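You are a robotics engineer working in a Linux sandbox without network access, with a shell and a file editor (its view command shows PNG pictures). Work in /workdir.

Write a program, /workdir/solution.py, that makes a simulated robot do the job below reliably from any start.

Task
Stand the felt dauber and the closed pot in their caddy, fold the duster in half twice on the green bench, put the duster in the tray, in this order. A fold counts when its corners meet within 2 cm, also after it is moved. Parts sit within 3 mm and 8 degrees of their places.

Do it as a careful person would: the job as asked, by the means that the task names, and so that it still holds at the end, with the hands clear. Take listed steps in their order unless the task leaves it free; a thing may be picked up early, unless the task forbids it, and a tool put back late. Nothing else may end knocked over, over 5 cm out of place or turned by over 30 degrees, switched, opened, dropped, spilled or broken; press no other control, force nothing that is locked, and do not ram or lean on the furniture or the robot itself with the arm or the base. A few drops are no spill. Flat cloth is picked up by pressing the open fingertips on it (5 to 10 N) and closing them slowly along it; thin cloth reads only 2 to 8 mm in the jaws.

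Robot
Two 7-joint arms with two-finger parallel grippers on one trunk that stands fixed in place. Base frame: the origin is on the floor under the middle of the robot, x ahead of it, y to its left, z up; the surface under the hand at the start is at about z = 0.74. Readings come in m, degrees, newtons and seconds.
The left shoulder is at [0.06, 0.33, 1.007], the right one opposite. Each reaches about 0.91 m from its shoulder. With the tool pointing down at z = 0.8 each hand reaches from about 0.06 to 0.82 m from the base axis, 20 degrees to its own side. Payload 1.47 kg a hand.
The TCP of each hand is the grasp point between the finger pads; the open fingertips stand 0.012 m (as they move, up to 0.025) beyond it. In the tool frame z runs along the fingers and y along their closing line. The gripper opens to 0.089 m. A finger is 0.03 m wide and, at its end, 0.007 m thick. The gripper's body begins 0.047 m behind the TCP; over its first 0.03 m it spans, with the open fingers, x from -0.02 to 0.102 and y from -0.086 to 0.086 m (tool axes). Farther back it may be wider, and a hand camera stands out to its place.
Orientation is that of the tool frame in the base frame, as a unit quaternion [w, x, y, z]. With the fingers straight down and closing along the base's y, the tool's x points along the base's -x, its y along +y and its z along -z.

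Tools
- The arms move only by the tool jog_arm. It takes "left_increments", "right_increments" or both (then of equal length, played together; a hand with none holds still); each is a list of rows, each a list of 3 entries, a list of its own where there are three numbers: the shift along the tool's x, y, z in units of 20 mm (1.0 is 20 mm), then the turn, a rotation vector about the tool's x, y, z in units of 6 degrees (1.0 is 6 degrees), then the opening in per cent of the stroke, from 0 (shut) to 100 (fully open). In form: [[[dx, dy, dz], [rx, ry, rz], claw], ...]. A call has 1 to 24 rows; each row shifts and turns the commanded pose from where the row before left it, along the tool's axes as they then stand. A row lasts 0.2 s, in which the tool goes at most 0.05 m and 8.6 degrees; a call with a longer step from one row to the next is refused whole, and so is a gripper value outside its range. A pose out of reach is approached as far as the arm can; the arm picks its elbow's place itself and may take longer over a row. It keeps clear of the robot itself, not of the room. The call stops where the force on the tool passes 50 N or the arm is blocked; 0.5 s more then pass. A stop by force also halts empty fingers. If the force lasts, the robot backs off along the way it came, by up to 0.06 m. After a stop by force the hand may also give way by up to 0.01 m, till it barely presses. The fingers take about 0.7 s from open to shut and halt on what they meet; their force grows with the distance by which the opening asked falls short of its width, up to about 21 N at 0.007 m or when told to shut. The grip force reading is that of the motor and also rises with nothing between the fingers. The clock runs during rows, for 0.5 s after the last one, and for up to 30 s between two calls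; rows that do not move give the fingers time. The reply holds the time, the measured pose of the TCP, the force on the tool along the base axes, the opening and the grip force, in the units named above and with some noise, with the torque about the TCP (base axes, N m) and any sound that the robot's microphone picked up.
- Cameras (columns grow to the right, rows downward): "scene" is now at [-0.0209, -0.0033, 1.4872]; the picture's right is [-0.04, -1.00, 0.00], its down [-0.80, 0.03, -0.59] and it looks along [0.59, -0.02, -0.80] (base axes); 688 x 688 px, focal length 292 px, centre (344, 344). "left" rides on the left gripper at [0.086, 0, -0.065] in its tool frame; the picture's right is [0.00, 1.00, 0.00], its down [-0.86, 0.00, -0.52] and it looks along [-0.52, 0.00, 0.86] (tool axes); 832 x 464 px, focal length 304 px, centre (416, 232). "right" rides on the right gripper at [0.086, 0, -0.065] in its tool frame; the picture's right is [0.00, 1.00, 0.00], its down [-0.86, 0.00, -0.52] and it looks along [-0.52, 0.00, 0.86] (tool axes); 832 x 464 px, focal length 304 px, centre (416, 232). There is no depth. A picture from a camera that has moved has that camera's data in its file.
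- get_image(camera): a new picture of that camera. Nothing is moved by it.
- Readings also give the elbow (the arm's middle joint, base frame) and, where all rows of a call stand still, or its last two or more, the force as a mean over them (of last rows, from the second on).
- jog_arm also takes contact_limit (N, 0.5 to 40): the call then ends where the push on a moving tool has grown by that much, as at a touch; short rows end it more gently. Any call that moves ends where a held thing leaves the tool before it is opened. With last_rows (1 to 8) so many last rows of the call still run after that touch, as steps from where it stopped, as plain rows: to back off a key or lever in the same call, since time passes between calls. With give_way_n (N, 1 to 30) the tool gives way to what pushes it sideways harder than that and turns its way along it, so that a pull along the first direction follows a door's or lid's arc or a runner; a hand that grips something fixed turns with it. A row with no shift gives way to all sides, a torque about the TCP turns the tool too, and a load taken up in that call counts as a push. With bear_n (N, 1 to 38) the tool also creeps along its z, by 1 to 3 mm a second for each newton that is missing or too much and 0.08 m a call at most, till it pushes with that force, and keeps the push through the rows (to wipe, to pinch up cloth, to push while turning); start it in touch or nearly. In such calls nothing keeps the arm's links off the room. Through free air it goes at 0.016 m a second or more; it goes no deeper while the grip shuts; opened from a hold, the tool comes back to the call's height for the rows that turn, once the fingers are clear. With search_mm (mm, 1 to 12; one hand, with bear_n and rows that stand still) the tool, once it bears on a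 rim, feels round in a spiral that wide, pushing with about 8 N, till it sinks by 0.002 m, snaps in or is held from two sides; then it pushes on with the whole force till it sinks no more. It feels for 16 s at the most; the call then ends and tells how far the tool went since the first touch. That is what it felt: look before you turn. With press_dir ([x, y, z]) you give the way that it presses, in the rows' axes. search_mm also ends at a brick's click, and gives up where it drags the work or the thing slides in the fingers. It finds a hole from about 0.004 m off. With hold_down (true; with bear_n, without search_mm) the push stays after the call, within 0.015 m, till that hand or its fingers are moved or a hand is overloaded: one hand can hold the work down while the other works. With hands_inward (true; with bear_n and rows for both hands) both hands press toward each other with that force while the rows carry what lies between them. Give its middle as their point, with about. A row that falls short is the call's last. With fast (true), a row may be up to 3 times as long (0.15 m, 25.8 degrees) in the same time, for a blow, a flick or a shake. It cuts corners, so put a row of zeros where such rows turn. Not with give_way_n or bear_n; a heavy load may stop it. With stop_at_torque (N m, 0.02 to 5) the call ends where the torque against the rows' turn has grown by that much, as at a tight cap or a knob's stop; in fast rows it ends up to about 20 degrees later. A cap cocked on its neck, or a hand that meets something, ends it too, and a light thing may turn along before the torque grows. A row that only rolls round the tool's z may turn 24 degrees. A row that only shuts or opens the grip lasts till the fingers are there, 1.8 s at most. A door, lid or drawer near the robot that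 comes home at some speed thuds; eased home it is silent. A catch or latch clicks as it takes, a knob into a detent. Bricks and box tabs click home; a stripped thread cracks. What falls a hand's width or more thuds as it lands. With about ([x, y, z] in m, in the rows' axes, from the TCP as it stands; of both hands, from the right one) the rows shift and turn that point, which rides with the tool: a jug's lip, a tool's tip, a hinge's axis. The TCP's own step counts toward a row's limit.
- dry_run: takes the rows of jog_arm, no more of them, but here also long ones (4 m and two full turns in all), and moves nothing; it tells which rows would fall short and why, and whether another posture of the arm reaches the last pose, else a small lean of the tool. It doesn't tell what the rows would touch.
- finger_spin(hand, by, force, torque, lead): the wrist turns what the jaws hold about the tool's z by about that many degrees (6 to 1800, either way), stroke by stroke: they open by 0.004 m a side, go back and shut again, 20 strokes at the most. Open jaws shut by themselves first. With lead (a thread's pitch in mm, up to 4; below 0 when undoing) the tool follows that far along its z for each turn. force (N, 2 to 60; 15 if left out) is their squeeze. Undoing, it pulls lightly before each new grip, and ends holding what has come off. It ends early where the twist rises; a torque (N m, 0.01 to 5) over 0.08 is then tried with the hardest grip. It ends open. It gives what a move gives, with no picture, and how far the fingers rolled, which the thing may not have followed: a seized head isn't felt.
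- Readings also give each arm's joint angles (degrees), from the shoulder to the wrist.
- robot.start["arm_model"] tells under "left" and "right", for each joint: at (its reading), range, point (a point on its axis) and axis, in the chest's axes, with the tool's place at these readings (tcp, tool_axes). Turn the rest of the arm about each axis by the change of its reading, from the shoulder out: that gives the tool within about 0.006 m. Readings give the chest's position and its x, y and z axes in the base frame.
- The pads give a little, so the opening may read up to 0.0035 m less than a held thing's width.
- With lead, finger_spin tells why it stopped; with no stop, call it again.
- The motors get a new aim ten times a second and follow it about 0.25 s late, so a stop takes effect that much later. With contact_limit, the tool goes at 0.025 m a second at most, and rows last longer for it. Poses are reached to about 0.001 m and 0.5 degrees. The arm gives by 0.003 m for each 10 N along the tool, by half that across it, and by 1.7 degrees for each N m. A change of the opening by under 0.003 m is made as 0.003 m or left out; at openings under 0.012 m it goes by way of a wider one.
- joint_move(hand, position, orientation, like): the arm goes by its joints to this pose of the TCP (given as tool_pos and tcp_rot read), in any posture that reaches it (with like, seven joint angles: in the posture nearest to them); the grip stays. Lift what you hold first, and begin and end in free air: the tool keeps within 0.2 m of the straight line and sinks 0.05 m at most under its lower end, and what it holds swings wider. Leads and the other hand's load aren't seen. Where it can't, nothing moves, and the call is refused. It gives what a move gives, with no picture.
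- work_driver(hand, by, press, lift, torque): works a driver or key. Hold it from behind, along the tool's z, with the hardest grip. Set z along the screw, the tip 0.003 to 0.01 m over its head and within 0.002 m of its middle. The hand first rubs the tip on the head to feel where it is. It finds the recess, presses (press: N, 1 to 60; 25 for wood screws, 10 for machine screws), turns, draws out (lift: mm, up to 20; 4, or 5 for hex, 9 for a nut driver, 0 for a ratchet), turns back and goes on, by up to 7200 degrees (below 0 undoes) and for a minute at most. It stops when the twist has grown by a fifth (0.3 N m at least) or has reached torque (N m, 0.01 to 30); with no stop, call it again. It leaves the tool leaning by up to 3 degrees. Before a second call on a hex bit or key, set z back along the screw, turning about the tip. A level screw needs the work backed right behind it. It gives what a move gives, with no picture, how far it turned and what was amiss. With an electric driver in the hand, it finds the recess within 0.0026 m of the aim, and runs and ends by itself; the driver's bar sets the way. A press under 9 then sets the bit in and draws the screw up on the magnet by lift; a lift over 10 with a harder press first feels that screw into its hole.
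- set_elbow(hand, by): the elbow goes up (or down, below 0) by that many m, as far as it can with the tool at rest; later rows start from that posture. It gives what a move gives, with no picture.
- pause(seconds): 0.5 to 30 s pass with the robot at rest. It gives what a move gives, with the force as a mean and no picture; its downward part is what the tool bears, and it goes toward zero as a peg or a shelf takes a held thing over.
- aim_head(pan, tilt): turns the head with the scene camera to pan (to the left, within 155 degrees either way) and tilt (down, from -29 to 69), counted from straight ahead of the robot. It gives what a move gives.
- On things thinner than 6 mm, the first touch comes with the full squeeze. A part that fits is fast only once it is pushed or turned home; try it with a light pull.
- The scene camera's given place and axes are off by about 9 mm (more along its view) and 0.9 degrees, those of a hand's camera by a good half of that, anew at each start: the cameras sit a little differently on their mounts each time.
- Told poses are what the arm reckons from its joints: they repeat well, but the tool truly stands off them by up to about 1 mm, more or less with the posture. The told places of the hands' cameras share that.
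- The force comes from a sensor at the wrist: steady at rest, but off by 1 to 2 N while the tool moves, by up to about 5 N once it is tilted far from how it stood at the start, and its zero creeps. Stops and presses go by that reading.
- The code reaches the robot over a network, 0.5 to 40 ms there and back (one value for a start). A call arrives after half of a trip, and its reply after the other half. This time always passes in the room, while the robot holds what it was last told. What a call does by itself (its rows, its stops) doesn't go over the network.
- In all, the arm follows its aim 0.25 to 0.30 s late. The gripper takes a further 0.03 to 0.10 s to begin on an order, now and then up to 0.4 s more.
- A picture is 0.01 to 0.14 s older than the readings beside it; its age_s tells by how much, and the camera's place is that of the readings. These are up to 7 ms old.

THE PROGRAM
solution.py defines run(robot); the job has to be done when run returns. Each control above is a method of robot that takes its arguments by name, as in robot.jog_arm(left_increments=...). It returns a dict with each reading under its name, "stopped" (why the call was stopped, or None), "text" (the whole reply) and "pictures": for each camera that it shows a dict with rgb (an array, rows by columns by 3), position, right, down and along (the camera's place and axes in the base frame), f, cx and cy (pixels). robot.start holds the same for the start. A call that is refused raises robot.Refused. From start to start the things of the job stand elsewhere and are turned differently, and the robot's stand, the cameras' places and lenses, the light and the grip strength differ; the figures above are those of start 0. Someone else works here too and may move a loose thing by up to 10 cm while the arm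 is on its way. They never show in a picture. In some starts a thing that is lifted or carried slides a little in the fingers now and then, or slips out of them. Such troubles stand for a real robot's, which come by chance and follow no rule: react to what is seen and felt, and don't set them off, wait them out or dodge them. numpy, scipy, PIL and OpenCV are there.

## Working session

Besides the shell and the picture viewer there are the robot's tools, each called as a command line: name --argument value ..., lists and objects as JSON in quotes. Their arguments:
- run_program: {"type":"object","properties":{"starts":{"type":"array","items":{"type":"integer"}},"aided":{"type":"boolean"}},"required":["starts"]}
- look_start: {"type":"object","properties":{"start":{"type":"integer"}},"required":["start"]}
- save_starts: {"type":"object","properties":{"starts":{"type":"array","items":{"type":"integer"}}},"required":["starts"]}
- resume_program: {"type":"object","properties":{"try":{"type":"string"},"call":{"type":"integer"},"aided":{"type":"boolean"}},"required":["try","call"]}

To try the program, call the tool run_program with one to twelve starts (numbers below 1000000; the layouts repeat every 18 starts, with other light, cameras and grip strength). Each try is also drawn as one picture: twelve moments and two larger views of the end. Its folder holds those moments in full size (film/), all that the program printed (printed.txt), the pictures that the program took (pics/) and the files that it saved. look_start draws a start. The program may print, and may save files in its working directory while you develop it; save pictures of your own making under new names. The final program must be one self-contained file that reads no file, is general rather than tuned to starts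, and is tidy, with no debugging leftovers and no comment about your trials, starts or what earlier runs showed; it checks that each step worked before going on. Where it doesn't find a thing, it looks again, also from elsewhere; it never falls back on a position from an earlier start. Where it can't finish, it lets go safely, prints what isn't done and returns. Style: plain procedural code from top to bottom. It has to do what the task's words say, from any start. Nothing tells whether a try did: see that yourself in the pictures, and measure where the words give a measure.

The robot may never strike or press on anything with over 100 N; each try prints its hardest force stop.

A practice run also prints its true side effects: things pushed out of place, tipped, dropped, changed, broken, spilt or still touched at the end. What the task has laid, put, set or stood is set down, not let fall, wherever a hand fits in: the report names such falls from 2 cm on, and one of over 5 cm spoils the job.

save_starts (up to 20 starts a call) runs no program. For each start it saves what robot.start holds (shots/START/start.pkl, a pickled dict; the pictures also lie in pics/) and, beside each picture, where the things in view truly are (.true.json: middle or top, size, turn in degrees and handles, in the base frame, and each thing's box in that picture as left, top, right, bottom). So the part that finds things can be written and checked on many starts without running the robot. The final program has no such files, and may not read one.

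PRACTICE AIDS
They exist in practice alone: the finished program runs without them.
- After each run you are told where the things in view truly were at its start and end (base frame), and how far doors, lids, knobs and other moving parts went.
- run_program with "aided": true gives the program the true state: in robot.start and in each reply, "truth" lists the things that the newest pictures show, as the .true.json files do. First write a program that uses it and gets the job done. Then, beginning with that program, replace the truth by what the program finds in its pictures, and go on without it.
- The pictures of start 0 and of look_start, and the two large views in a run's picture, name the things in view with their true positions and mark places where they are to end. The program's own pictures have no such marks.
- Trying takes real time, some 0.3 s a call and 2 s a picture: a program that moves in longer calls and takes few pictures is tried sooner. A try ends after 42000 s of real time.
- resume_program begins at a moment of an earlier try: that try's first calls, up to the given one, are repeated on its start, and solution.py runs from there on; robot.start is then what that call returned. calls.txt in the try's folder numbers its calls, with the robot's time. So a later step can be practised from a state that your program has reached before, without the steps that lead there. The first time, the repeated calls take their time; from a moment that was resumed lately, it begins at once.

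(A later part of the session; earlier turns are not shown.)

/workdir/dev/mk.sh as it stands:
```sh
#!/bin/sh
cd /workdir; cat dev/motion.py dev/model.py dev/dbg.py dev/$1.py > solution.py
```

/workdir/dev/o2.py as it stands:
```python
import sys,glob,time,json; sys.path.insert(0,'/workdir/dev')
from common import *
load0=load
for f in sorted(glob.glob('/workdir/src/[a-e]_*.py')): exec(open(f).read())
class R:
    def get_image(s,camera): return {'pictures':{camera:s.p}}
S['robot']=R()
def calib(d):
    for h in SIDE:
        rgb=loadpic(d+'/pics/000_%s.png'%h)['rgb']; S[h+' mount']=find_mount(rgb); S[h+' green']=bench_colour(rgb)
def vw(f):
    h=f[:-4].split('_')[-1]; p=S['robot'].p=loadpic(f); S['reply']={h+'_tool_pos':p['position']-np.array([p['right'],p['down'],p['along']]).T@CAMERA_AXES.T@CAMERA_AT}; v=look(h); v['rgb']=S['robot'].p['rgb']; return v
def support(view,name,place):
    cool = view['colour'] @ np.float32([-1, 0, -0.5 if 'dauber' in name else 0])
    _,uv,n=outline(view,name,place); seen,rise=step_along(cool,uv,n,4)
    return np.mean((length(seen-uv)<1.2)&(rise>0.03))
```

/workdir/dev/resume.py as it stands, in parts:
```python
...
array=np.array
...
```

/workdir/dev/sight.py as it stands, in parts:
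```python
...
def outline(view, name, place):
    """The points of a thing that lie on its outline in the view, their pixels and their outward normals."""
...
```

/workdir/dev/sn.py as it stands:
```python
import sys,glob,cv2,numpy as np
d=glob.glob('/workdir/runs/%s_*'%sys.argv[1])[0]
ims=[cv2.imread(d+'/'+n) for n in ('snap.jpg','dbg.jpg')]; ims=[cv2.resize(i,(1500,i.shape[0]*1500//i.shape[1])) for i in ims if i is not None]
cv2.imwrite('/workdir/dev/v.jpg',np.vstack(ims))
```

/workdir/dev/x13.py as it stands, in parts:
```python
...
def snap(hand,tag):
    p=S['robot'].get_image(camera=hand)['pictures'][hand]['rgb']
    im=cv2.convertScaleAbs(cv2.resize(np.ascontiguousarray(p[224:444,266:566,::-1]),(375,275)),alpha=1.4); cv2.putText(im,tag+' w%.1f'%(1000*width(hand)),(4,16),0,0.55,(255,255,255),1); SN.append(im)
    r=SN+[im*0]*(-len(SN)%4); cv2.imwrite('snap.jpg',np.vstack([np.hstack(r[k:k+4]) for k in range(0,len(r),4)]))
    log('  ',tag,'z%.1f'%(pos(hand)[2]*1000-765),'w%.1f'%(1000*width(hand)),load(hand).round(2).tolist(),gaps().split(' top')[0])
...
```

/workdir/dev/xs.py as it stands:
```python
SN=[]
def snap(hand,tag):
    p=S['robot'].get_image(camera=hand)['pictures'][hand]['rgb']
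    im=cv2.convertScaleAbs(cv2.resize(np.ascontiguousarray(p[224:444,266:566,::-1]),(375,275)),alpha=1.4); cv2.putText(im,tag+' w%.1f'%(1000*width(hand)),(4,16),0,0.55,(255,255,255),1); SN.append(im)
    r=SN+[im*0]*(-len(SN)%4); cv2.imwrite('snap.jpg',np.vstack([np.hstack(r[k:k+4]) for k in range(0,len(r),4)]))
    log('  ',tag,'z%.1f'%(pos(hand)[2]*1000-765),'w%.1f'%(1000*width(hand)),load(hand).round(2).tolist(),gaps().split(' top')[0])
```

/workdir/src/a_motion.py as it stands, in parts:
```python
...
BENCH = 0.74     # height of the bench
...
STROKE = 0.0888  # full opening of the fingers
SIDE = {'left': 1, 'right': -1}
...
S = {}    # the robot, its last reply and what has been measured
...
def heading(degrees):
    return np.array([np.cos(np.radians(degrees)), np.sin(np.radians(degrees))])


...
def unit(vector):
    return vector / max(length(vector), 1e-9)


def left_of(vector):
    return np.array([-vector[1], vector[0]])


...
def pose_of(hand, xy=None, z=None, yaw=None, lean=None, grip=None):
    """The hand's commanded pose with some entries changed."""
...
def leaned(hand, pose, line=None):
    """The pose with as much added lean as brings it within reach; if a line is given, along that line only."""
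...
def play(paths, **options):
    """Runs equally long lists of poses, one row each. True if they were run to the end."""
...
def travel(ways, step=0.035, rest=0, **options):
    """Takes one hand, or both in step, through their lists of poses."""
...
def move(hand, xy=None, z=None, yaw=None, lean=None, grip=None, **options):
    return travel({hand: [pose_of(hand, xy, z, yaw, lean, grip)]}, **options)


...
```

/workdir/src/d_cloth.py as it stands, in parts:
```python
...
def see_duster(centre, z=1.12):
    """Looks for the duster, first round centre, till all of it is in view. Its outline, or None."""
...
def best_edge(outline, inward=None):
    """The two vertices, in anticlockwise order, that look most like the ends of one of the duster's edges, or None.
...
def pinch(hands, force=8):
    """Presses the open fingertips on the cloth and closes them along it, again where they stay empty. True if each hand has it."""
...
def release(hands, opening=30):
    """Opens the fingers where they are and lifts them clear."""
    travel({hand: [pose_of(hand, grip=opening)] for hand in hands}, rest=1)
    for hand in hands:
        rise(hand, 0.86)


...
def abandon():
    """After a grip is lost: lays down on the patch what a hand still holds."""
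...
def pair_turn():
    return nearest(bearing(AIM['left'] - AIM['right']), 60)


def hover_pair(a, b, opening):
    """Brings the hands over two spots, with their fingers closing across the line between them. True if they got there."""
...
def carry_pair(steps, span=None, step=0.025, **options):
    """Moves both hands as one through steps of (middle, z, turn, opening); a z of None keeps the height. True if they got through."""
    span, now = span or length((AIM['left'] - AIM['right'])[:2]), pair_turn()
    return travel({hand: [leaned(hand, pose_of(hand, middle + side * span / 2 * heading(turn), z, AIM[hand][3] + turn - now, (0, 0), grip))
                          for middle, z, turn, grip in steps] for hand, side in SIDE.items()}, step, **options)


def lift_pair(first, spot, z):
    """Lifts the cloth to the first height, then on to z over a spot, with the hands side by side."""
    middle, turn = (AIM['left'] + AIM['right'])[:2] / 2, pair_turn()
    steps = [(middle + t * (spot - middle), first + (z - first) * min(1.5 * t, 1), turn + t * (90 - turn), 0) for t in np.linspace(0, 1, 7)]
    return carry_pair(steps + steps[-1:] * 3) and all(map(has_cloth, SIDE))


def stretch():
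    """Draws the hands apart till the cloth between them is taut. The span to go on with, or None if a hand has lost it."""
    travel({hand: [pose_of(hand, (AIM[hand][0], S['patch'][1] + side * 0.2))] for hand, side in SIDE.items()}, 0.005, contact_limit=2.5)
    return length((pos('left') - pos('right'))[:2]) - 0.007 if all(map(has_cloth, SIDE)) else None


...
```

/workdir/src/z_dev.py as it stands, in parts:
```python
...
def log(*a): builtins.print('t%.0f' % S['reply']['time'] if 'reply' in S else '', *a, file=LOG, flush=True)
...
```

resume_program --try "runs/073_start70" --call 96 --aided true

```text
start 70: the program ran to its end; ended at 379 s after 124 calls; force stops 0; side effects: none; picture: runs/074_start70/film.png
truly, at the start (base frame, m): caddy middle [0.443, -0.146, 0.748], turned -100.0 degrees; turned pot middle [0.346, -0.168, 0.759], turned 165.0 degrees; turned lid middle [0.419, -0.015, 0.756], turned 44.0 degrees; felt dauber middle [0.394, -0.253, 0.767], turned -131.0 degrees; duster middle [0.442, 0.207, 0.754], its own corners [[0.511, 0.195, 0.742], [0.531, 0.154, 0.761], [0.318, 0.185, 0.741], [0.442, 0.3, 0.741]], 30% lying open; green bench top [0.64, -0.27, 0.74], turned 180.0 degrees; tray top [0.642, -0.118, 0.745], turned -76.0 degrees; maple pillar middle [0.412, -0.323, 0.822], turned -90.0 degrees; maple pillar middle [0.412, -0.371, 0.822], turned -90.0 degrees; red candle middle [0.358, -0.323, 0.78], turned -90.0 degrees; maple pillar middle [0.412, -0.419, 0.822], turned -90.0 degrees; red candle middle [0.358, -0.371, 0.78], turned -90.0 degrees; maple pillar middle [0.412, -0.467, 0.822], turned -90.0 degrees; red candle middle [0.358, -0.419, 0.78], turned -90.0 degrees; pillar rack middle [0.385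, -0.395, 0.752], turned -90.0 degrees; red candle middle [0.358, -0.467, 0.78], turned -90.0 degrees
truly, at the end (base frame, m): caddy middle [0.445, -0.147, 0.748], turned -100.0 degrees; turned pot middle [0.45, -0.119, 0.763], turned 165.0 degrees; turned lid middle [0.45, -0.119, 0.79], turned 44.0 degrees; felt dauber middle [0.437, -0.189, 0.771], turned -131.0 degrees; duster middle [0.564, 0.206, 0.743], its own corners [[0.489, 0.37, 0.741], [0.72, 0.33, 0.746], [0.701, 0.033, 0.741], [0.426, 0.068, 0.741]], 83% lying open; green bench top [0.64, -0.27, 0.74], turned 180.0 degrees; tray top [0.642, -0.118, 0.745], turned -76.0 degrees; maple pillar middle [0.412, -0.467, 0.822], turned -90.0 degrees; fan shaft middle [0.358, -0.734, 0.825], turned -90.0 degrees; maple pillar middle [0.412, -0.419, 0.822], turned -90.0 degrees; turned tree middle [0.358, -0.546, 0.783], turned -90.0 degrees; turned tree middle [0.358, -0.593, 0.783], turned -90.0 degrees; turned tree middle [0.358, -0.64, 0.783], turned -90.0 degrees; red candle middle [0.358, -0.467, 0.78], turned -90.0 degrees; maple pillar middle [0.412, -0.371, 0.822], turned -90.0 degrees; turned tree middle [0.358, -0.687, 0.783], turned -90.0 degrees
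truly, parts that move: postal carton right bottom flap turns from 90 (shut) to 0 (open) degrees: -0 at the start, -0 to -0 on the way, -0 at the end; postal carton right wall turns from 90 (shut) to 0 (open) degrees: 2 at the start, 2 to 2 on the way, 2 at the end; postal carton back bottom flap turns from 90 (shut) to 0 (open) degrees: 0 at the start, 0 to 0 on the way, 0 at the end; postal carton back wall turns from 90 (shut) to 0 (open) degrees: 178 at the start, 178 to 178 on the way, 178 at the end; postal carton back top flap turns from 90 (shut) to 0 (open) degrees: 0 at the start, 0 to 0 on the way, 0 at the end
```

```bash
cd /workdir; grep -v "over\|drag \|open " runs/074*/log.txt | cut -c1-130; python3 dev/sn.py 074
```

```text
t150 T A0.74 232x300 s157 
t150 variant (0.02, 45, 0.012)
t186   span 274 [1.9, 1.9]
t194    touch z6.3 w1.9 [[-0.2, -1.3, 1.9], [-0.07, -0.02, -0.02]] gap 228,233
t211 T A0.90 279x310 s89 
t211 variant (0.02, 45, 0.012)
t242   span 266 [1.9, 1.9]
t250    touch z8.7 w1.9 [[-0.1, -0.1, 0.3], [0.01, -0.03, -0.01]] gap 233,253
t253   SHORT [' far as the arm can: row 3 (row 3: the arm is stretched; short by 0.002 m and 0.0 degrees)'] {'left': [0.68, 0.33, 
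t270 T A0.95 288x315 s14 
t270 variant (0.03, 45, 0.02)
t300   span 266 [1.9, 1.5]
t308    touch z3.0 w1.9 [[0.4, -1.6, 0.3], [0.02, 0.05, -0.02]] gap 188,235
t325 T A0.87 271x310 s159 
t325 variant (0.012, 40, 0.005)
t350   span 263 [1.5, 1.9]
t358    touch z1.8 w1.5 [[0.5, -1.5, 1.6], [0.01, 0.02, -0.02]] gap 204,234
t361   SHORT [' far as the arm can: row 4 (row 4: the arm is stretched; short by 0.009 m and 0.0 degrees)'] {'left': [0.68, 0.32, 
t379 T A0.86 258x308 s160 
```

View /workdir/dev/v.jpg

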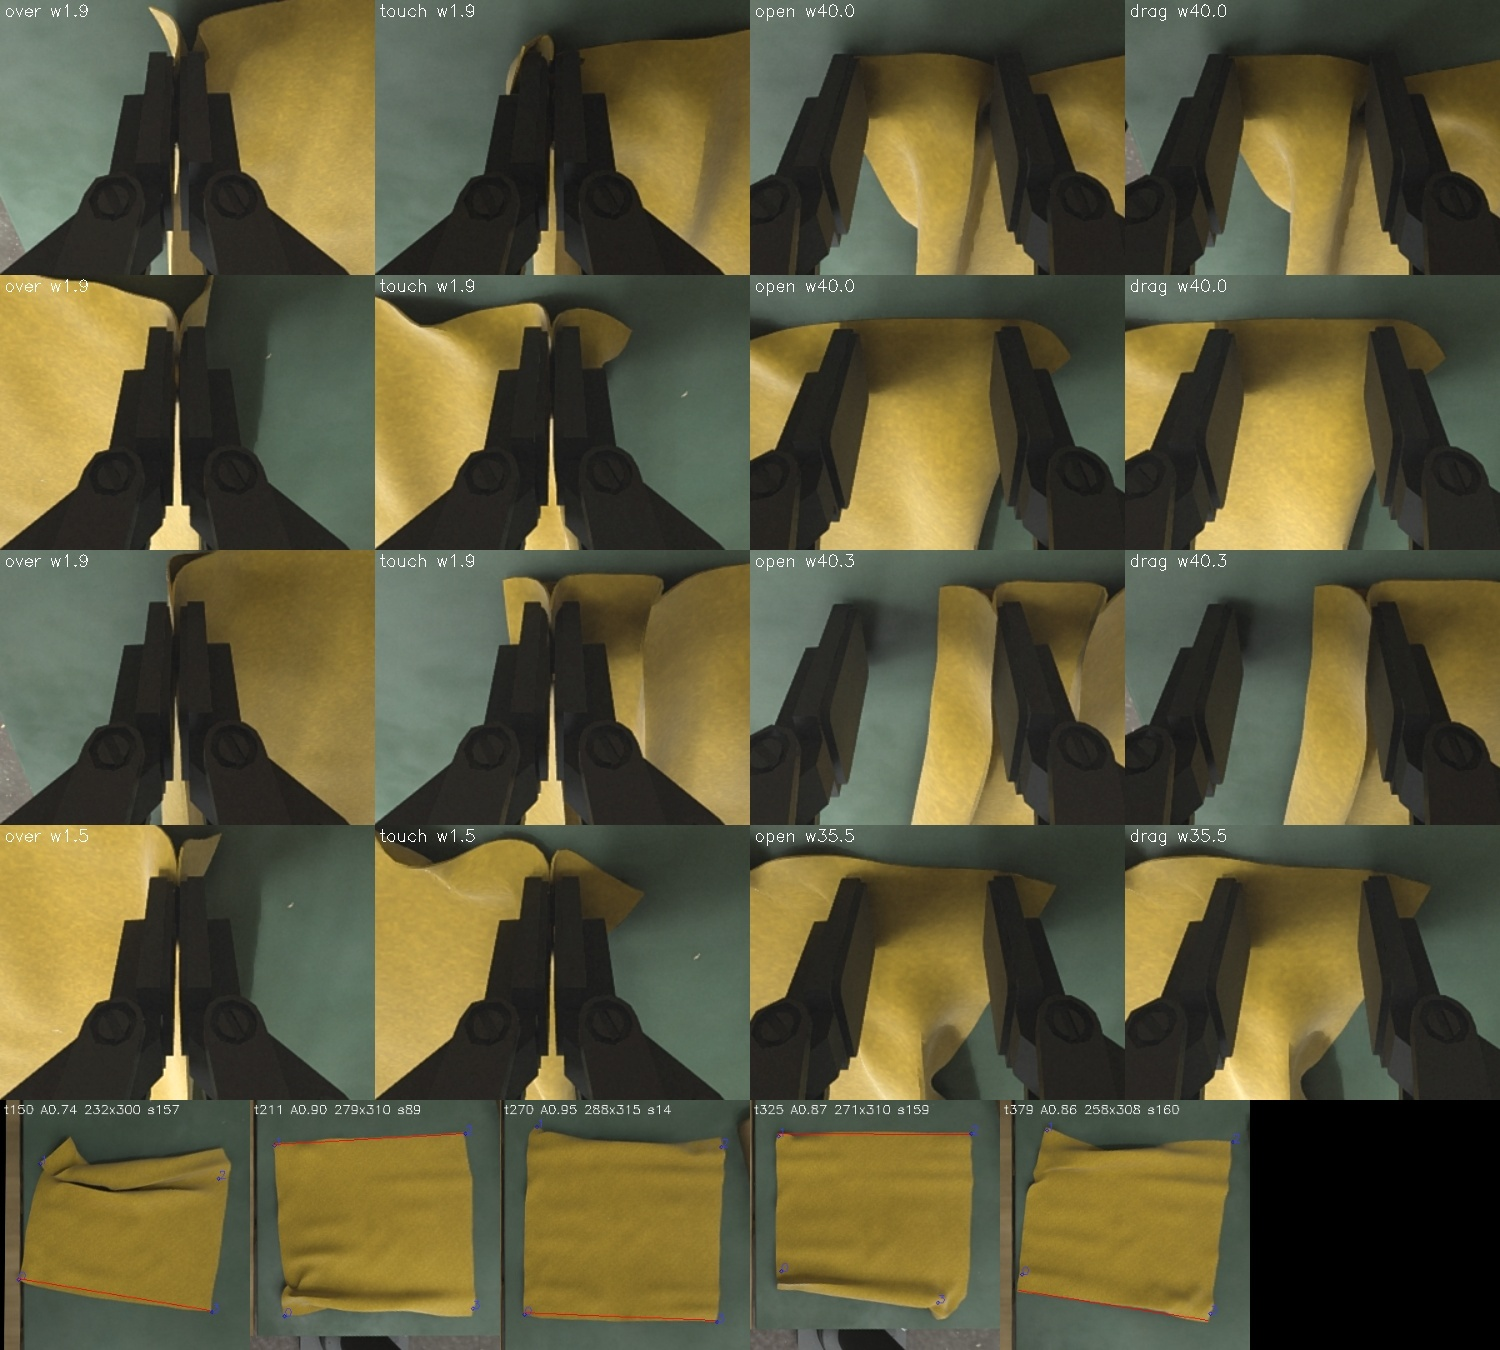

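```bash
cd /workdir/dev; cat xs.py > x13.py; cat >> x13.py <<'E'
def spread3(outline,a,b,deep,opening,back,pics=True):
    inward = left_of(unit(outline[b[0]] - outline[a[0]]))
    if not (hover_pair(*[outline[i] + 0.029 * halving + deep * inward for i, _, halving in (a, b)], opening) and pinch(SIDE, 8)):
        return release(SIDE)
    way = heading(0 if inward @ left_of(heading(pair_turn())) > 0 else 180)
    end = np.array([min(S['patch'][0] + 0.12, 0.66) if way[0] > 0 else max(S['corner'][0] + 0.11, 0.36), S['patch'][1]])
    span = lift_pair(0.82, end - 0.27 * way, 1.06) and stretch()
    slope = ((-0.28, 1.04), (-0.25, 0.99), (-0.02, 0.81), (back, 0.802))
    if not (span and carry_pair([(end + s * way, z, 90, 0) for s, z in slope], span)):
        return abandon()
    def at(hand, s, apart, z=None, grip=None):
        return leaned(hand, pose_of(hand, end + s * way + [0, SIDE[hand] * (span / 2 + apart)], z, lean=-2 * way, grip=grip), heading(90))
    travel({hand: [at(hand, back, 0), at(hand, 0, 0, 0.775)] for hand in SIDE}, 0.008)
    for hand in SIDE: move(hand, z=BENCH + 0.008, step=0.005, contact_limit=3)
    if pics: snap('left','touch'); snap('right','touch')
    gap = opening / 100 * STROKE
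    rows = [(0, 0, 0)] * 3 + [(gap / 2 * t, 0, opening * t) for t in np.linspace(0, 1, 8)] + [(gap / 2 + 0.025 * t, 0.016 * t, opening) for t in np.linspace(0, 1, 6)]
    play({hand: [at(hand, s, apart, None, grip) for s, apart, grip in rows] for hand in SIDE}, bear_n=5)
    if pics: snap('left','drag'); snap('right','drag')
    release(SIDE, opening)
    S['hem'] = way
def experiment():
    o=see_duster(S['patch'])
    for v in ((0.018,45,0.018),)*4:
        log('variant',v); spread3(o,*best_edge(o),*v); o=see_duster(S['patch'])
E
python3 resume.py 073_start70 1 x13.py
```

```text
['96 148.5 s get_image\n']
```

resume_program --try "runs/073_start70" --call 96 --aided true

```text
start 70: the program ran to its end; ended at 381 s after 119 calls; force stops 0; side effects: none; picture: runs/075_start70/film.png
truly, at the start (base frame, m): caddy middle [0.443, -0.146, 0.748], turned -100.0 degrees; turned pot middle [0.346, -0.168, 0.759], turned 165.0 degrees; turned lid middle [0.419, -0.015, 0.756], turned 44.0 degrees; felt dauber middle [0.394, -0.253, 0.767], turned -131.0 degrees; duster middle [0.442, 0.207, 0.754], its own corners [[0.511, 0.195, 0.742], [0.531, 0.154, 0.761], [0.318, 0.185, 0.741], [0.442, 0.3, 0.741]], 30% lying open; green bench top [0.64, -0.27, 0.74], turned 180.0 degrees; tray top [0.642, -0.118, 0.745], turned -76.0 degrees; maple pillar middle [0.412, -0.323, 0.822], turned -90.0 degrees; maple pillar middle [0.412, -0.371, 0.822], turned -90.0 degrees; red candle middle [0.358, -0.323, 0.78], turned -90.0 degrees; maple pillar middle [0.412, -0.419, 0.822], turned -90.0 degrees; red candle middle [0.358, -0.371, 0.78], turned -90.0 degrees; maple pillar middle [0.412, -0.467, 0.822], turned -90.0 degrees; red candle middle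 [0.358, -0.419, 0.78], turned -90.0 degrees; pillar rack middle [0.385, -0.395, 0.752], turned -90.0 degrees; red candle middle [0.358, -0.467, 0.78], turned -90.0 degrees
truly, at the end (base frame, m): caddy middle [0.445, -0.147, 0.748], turned -100.0 degrees; turned pot middle [0.45, -0.119, 0.763], turned 165.0 degrees; turned lid middle [0.45, -0.119, 0.79], turned 44.0 degrees; felt dauber middle [0.437, -0.189, 0.771], turned -131.0 degrees; duster middle [0.572, 0.204, 0.743], its own corners [[0.44, 0.376, 0.747], [0.717, 0.344, 0.741], [0.688, 0.043, 0.741], [0.412, 0.068, 0.741]], 88% lying open; green bench top [0.64, -0.27, 0.74], turned 180.0 degrees; tray top [0.642, -0.118, 0.745], turned -76.0 degrees; maple pillar middle [0.412, -0.467, 0.822], turned -90.0 degrees; fan shaft middle [0.358, -0.734, 0.825], turned -90.0 degrees; maple pillar middle [0.412, -0.419, 0.822], turned -90.0 degrees; turned tree middle [0.358, -0.546, 0.783], turned -90.0 degrees; turned tree middle [0.358, -0.593, 0.783], turned -90.0 degrees; turned tree middle [0.358, -0.64, 0.783], turned -90.0 degrees; red candle middle [0.358, -0.467, 0.78], turned -90.0 degrees; maple pillar middle [0.412, -0.371, 0.822], turned -90.0 degrees; turned tree middle [0.358, -0.687, 0.783], turned -90.0 degrees
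truly, parts that move: postal carton right wall turns from 90 (shut) to 0 (open) degrees: 2 at the start, 2 to 2 on the way, 2 at the end; postal carton back top flap turns from 90 (shut) to 0 (open) degrees: 0 at the start, 0 to 0 on the way, 0 at the end; postal carton back wall turns from 90 (shut) to 0 (open) degrees: 178 at the start, 178 to 178 on the way, 178 at the end; postal carton right bottom flap turns from 90 (shut) to 0 (open) degrees: -0 at the start, -0 to -0 on the way, -0 at the end; postal carton back bottom flap turns from 90 (shut) to 0 (open) degrees: 0 at the start, 0 to 0 on the way, 0 at the end
```

```bash
cd /workdir; grep -v "over\|touch\|drag \|variant" runs/075*/log.txt | cut -c1-130; python3 dev/sn.py 075
```

```text
t150 T A0.75 233x300 s157 
t182   span 277 [1.9, 1.9]
t209 T A0.85 261x309 s149 
t244   span 265 [1.5, 1.9]
t272 T A0.91 278x311 s160 
t301   span 276 [1.5, 1.9]
t325 T A0.86 263x310 s161 
t352   span 264 [1.9, 1.9]
t380 T A0.90 278x312 s14 
```

View /workdir/dev/v.jpg

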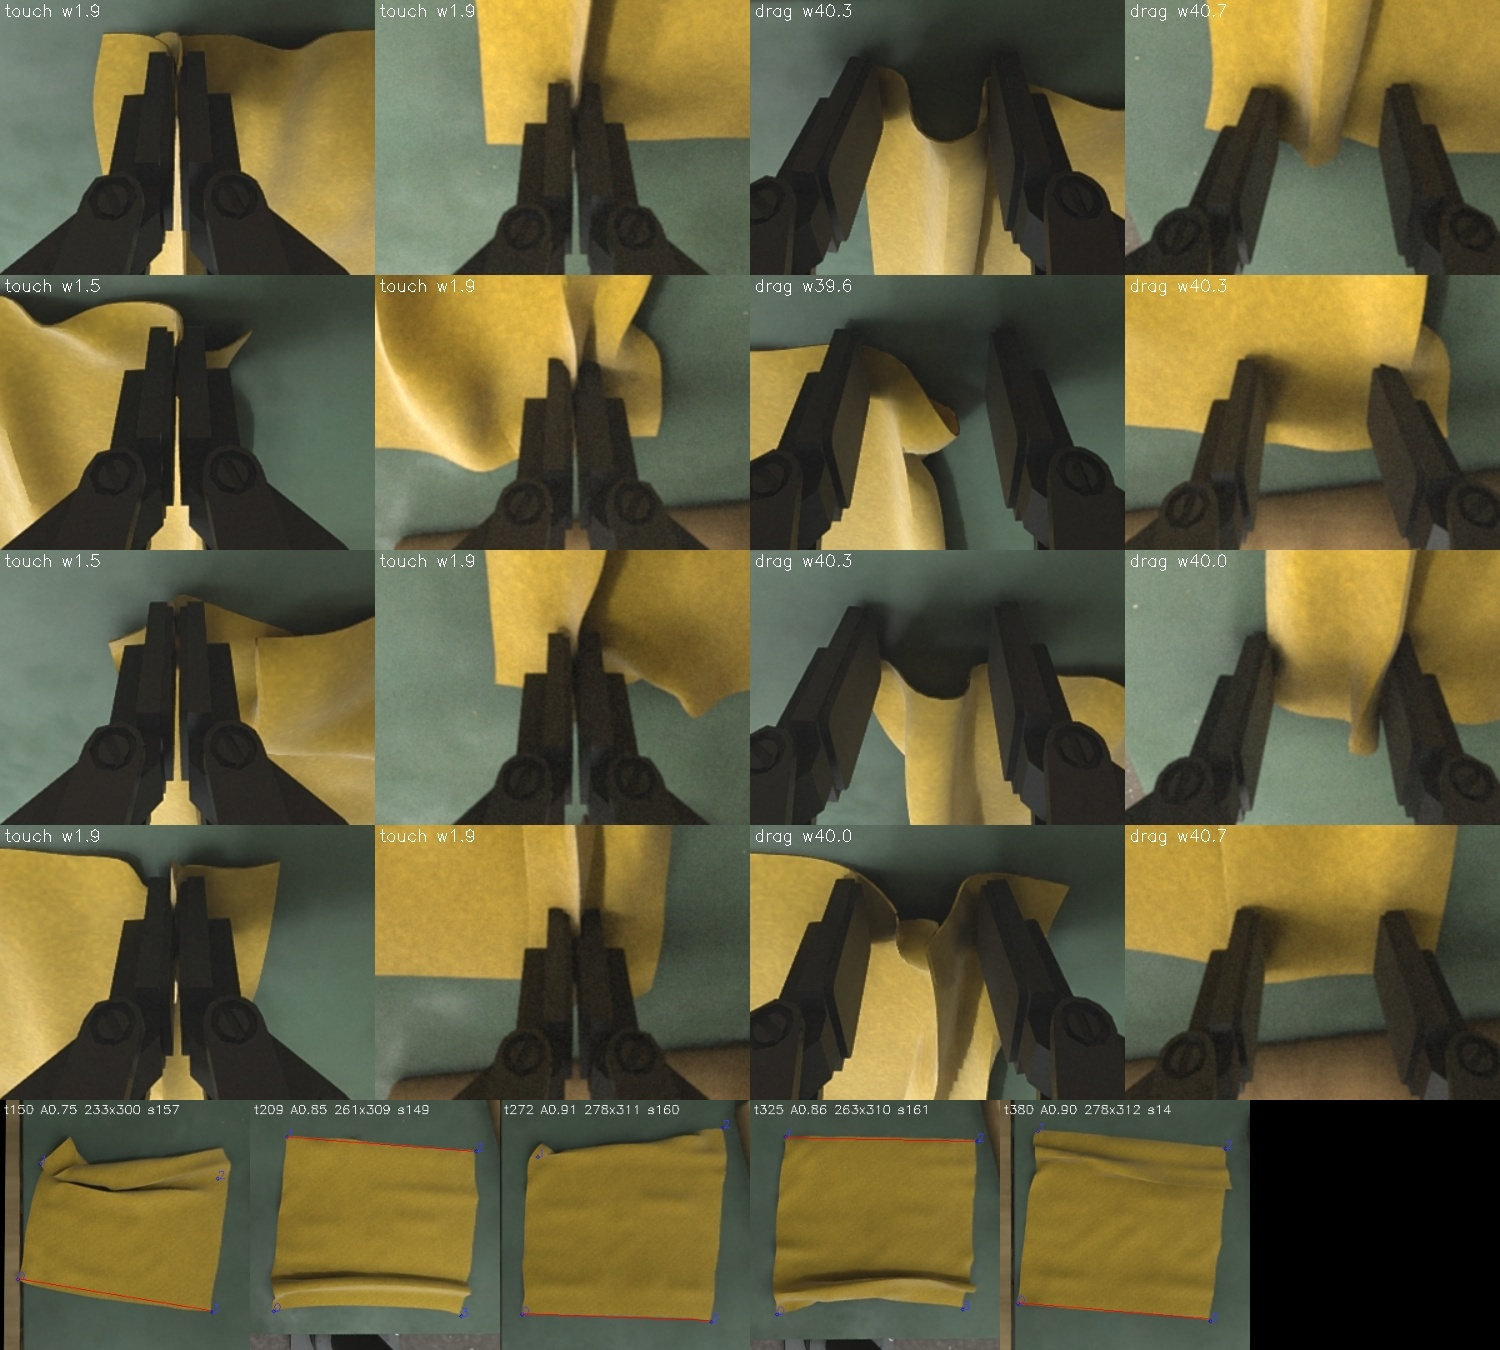

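```bash
cd /workdir; wc -l src/*; cat src/mk.sh; cat src/e_main.py
```

```text
  213 src/a_motion.py
  226 src/b_sight.py
  136 src/c_parts.py
  571 src/d_cloth.py
   54 src/e_main.py
    4 src/mk.sh
   98 src/z_dev.py
 1302 total
#!/bin/sh
cd /workdir/src
if [ "$1" = final ]; then cat [a-e]_*.py > ../solution.py; else cat [a-e]_*.py z_*.py $1 > ../solution.py; fi
python3 -m pyflakes ../solution.py 2>/dev/null || python3 -m py_compile ../solution.py


# ---------------------------------------------------------------- the job

def begin(robot):
    S.update(robot=robot, reply=robot.start, model=robot.start['arm_model'], chest=np.array(robot.start['chest position']))
    AT.clear()
    for hand, side in SIDE.items():
        picture = robot.start['pictures'][hand]['rgb']
        S[hand + ' mount'], S[hand + ' green'] = find_mount(picture), bench_colour(picture)
        yaw = bearing(pos(hand) - shoulder(hand)) + side * (robot.start[hand + '_joint angles'][6] + 170)
        AIM[hand] = np.array([0, 0, 0, yaw, 0, 0, 100.])
        AIM[hand] = measured(hand)


def do_job():
    """Does the steps in their order. Gives what is not done, or None."""
    hover('left', (0.42, 0.42), 1.08, 270)
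    S['corner'] = find_bench(look('left'))
    if not survey(['caddy', 'dauber', 'pot', 'lid', 'tray']):
        return 'nothing is put away, since the caddy, the tray or one of the parts was not found'
    for name in ('dauber', 'pot', 'lid'):
        if not stow(name):
            return f'the {name} is not in its place, and the steps after that are left'
    for _ in range(4):
        survey(['tray'])
        mark_out()
        outline = fold_duster()
        if outline is None:
            return 'the duster is not folded and not in the tray'
        if lay_in_tray(outline):
            return next((f'the {name} has left its place' for name in ('dauber', 'lid') if not stow(name)), None)
    return 'the duster does not lie folded in the tray'


def set_down(hand):
    """Lowers what the hand still holds till it bears, and lets go."""
    AIM[hand] = measured(hand)
    if 0.0008 < width(hand) < 0.06 and S['reply'][hand + '_grip_force'] > 3:
        move(hand, z=BENCH + TIP + 0.005, grip=0, step=0.005, contact_limit=4)
    release([hand], 100)


def run(robot):
    begin(robot)
    try:
        left_over = do_job()
    except robot.Refused as refusal:
        left_over = f'the job was broken off, since the robot refused a move ({refusal})'
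        for hand in SIDE:
            set_down(hand)
    for hand in SIDE:
        park(hand)
    print(f'Not done: {left_over}.' if left_over else 'Done.')
```

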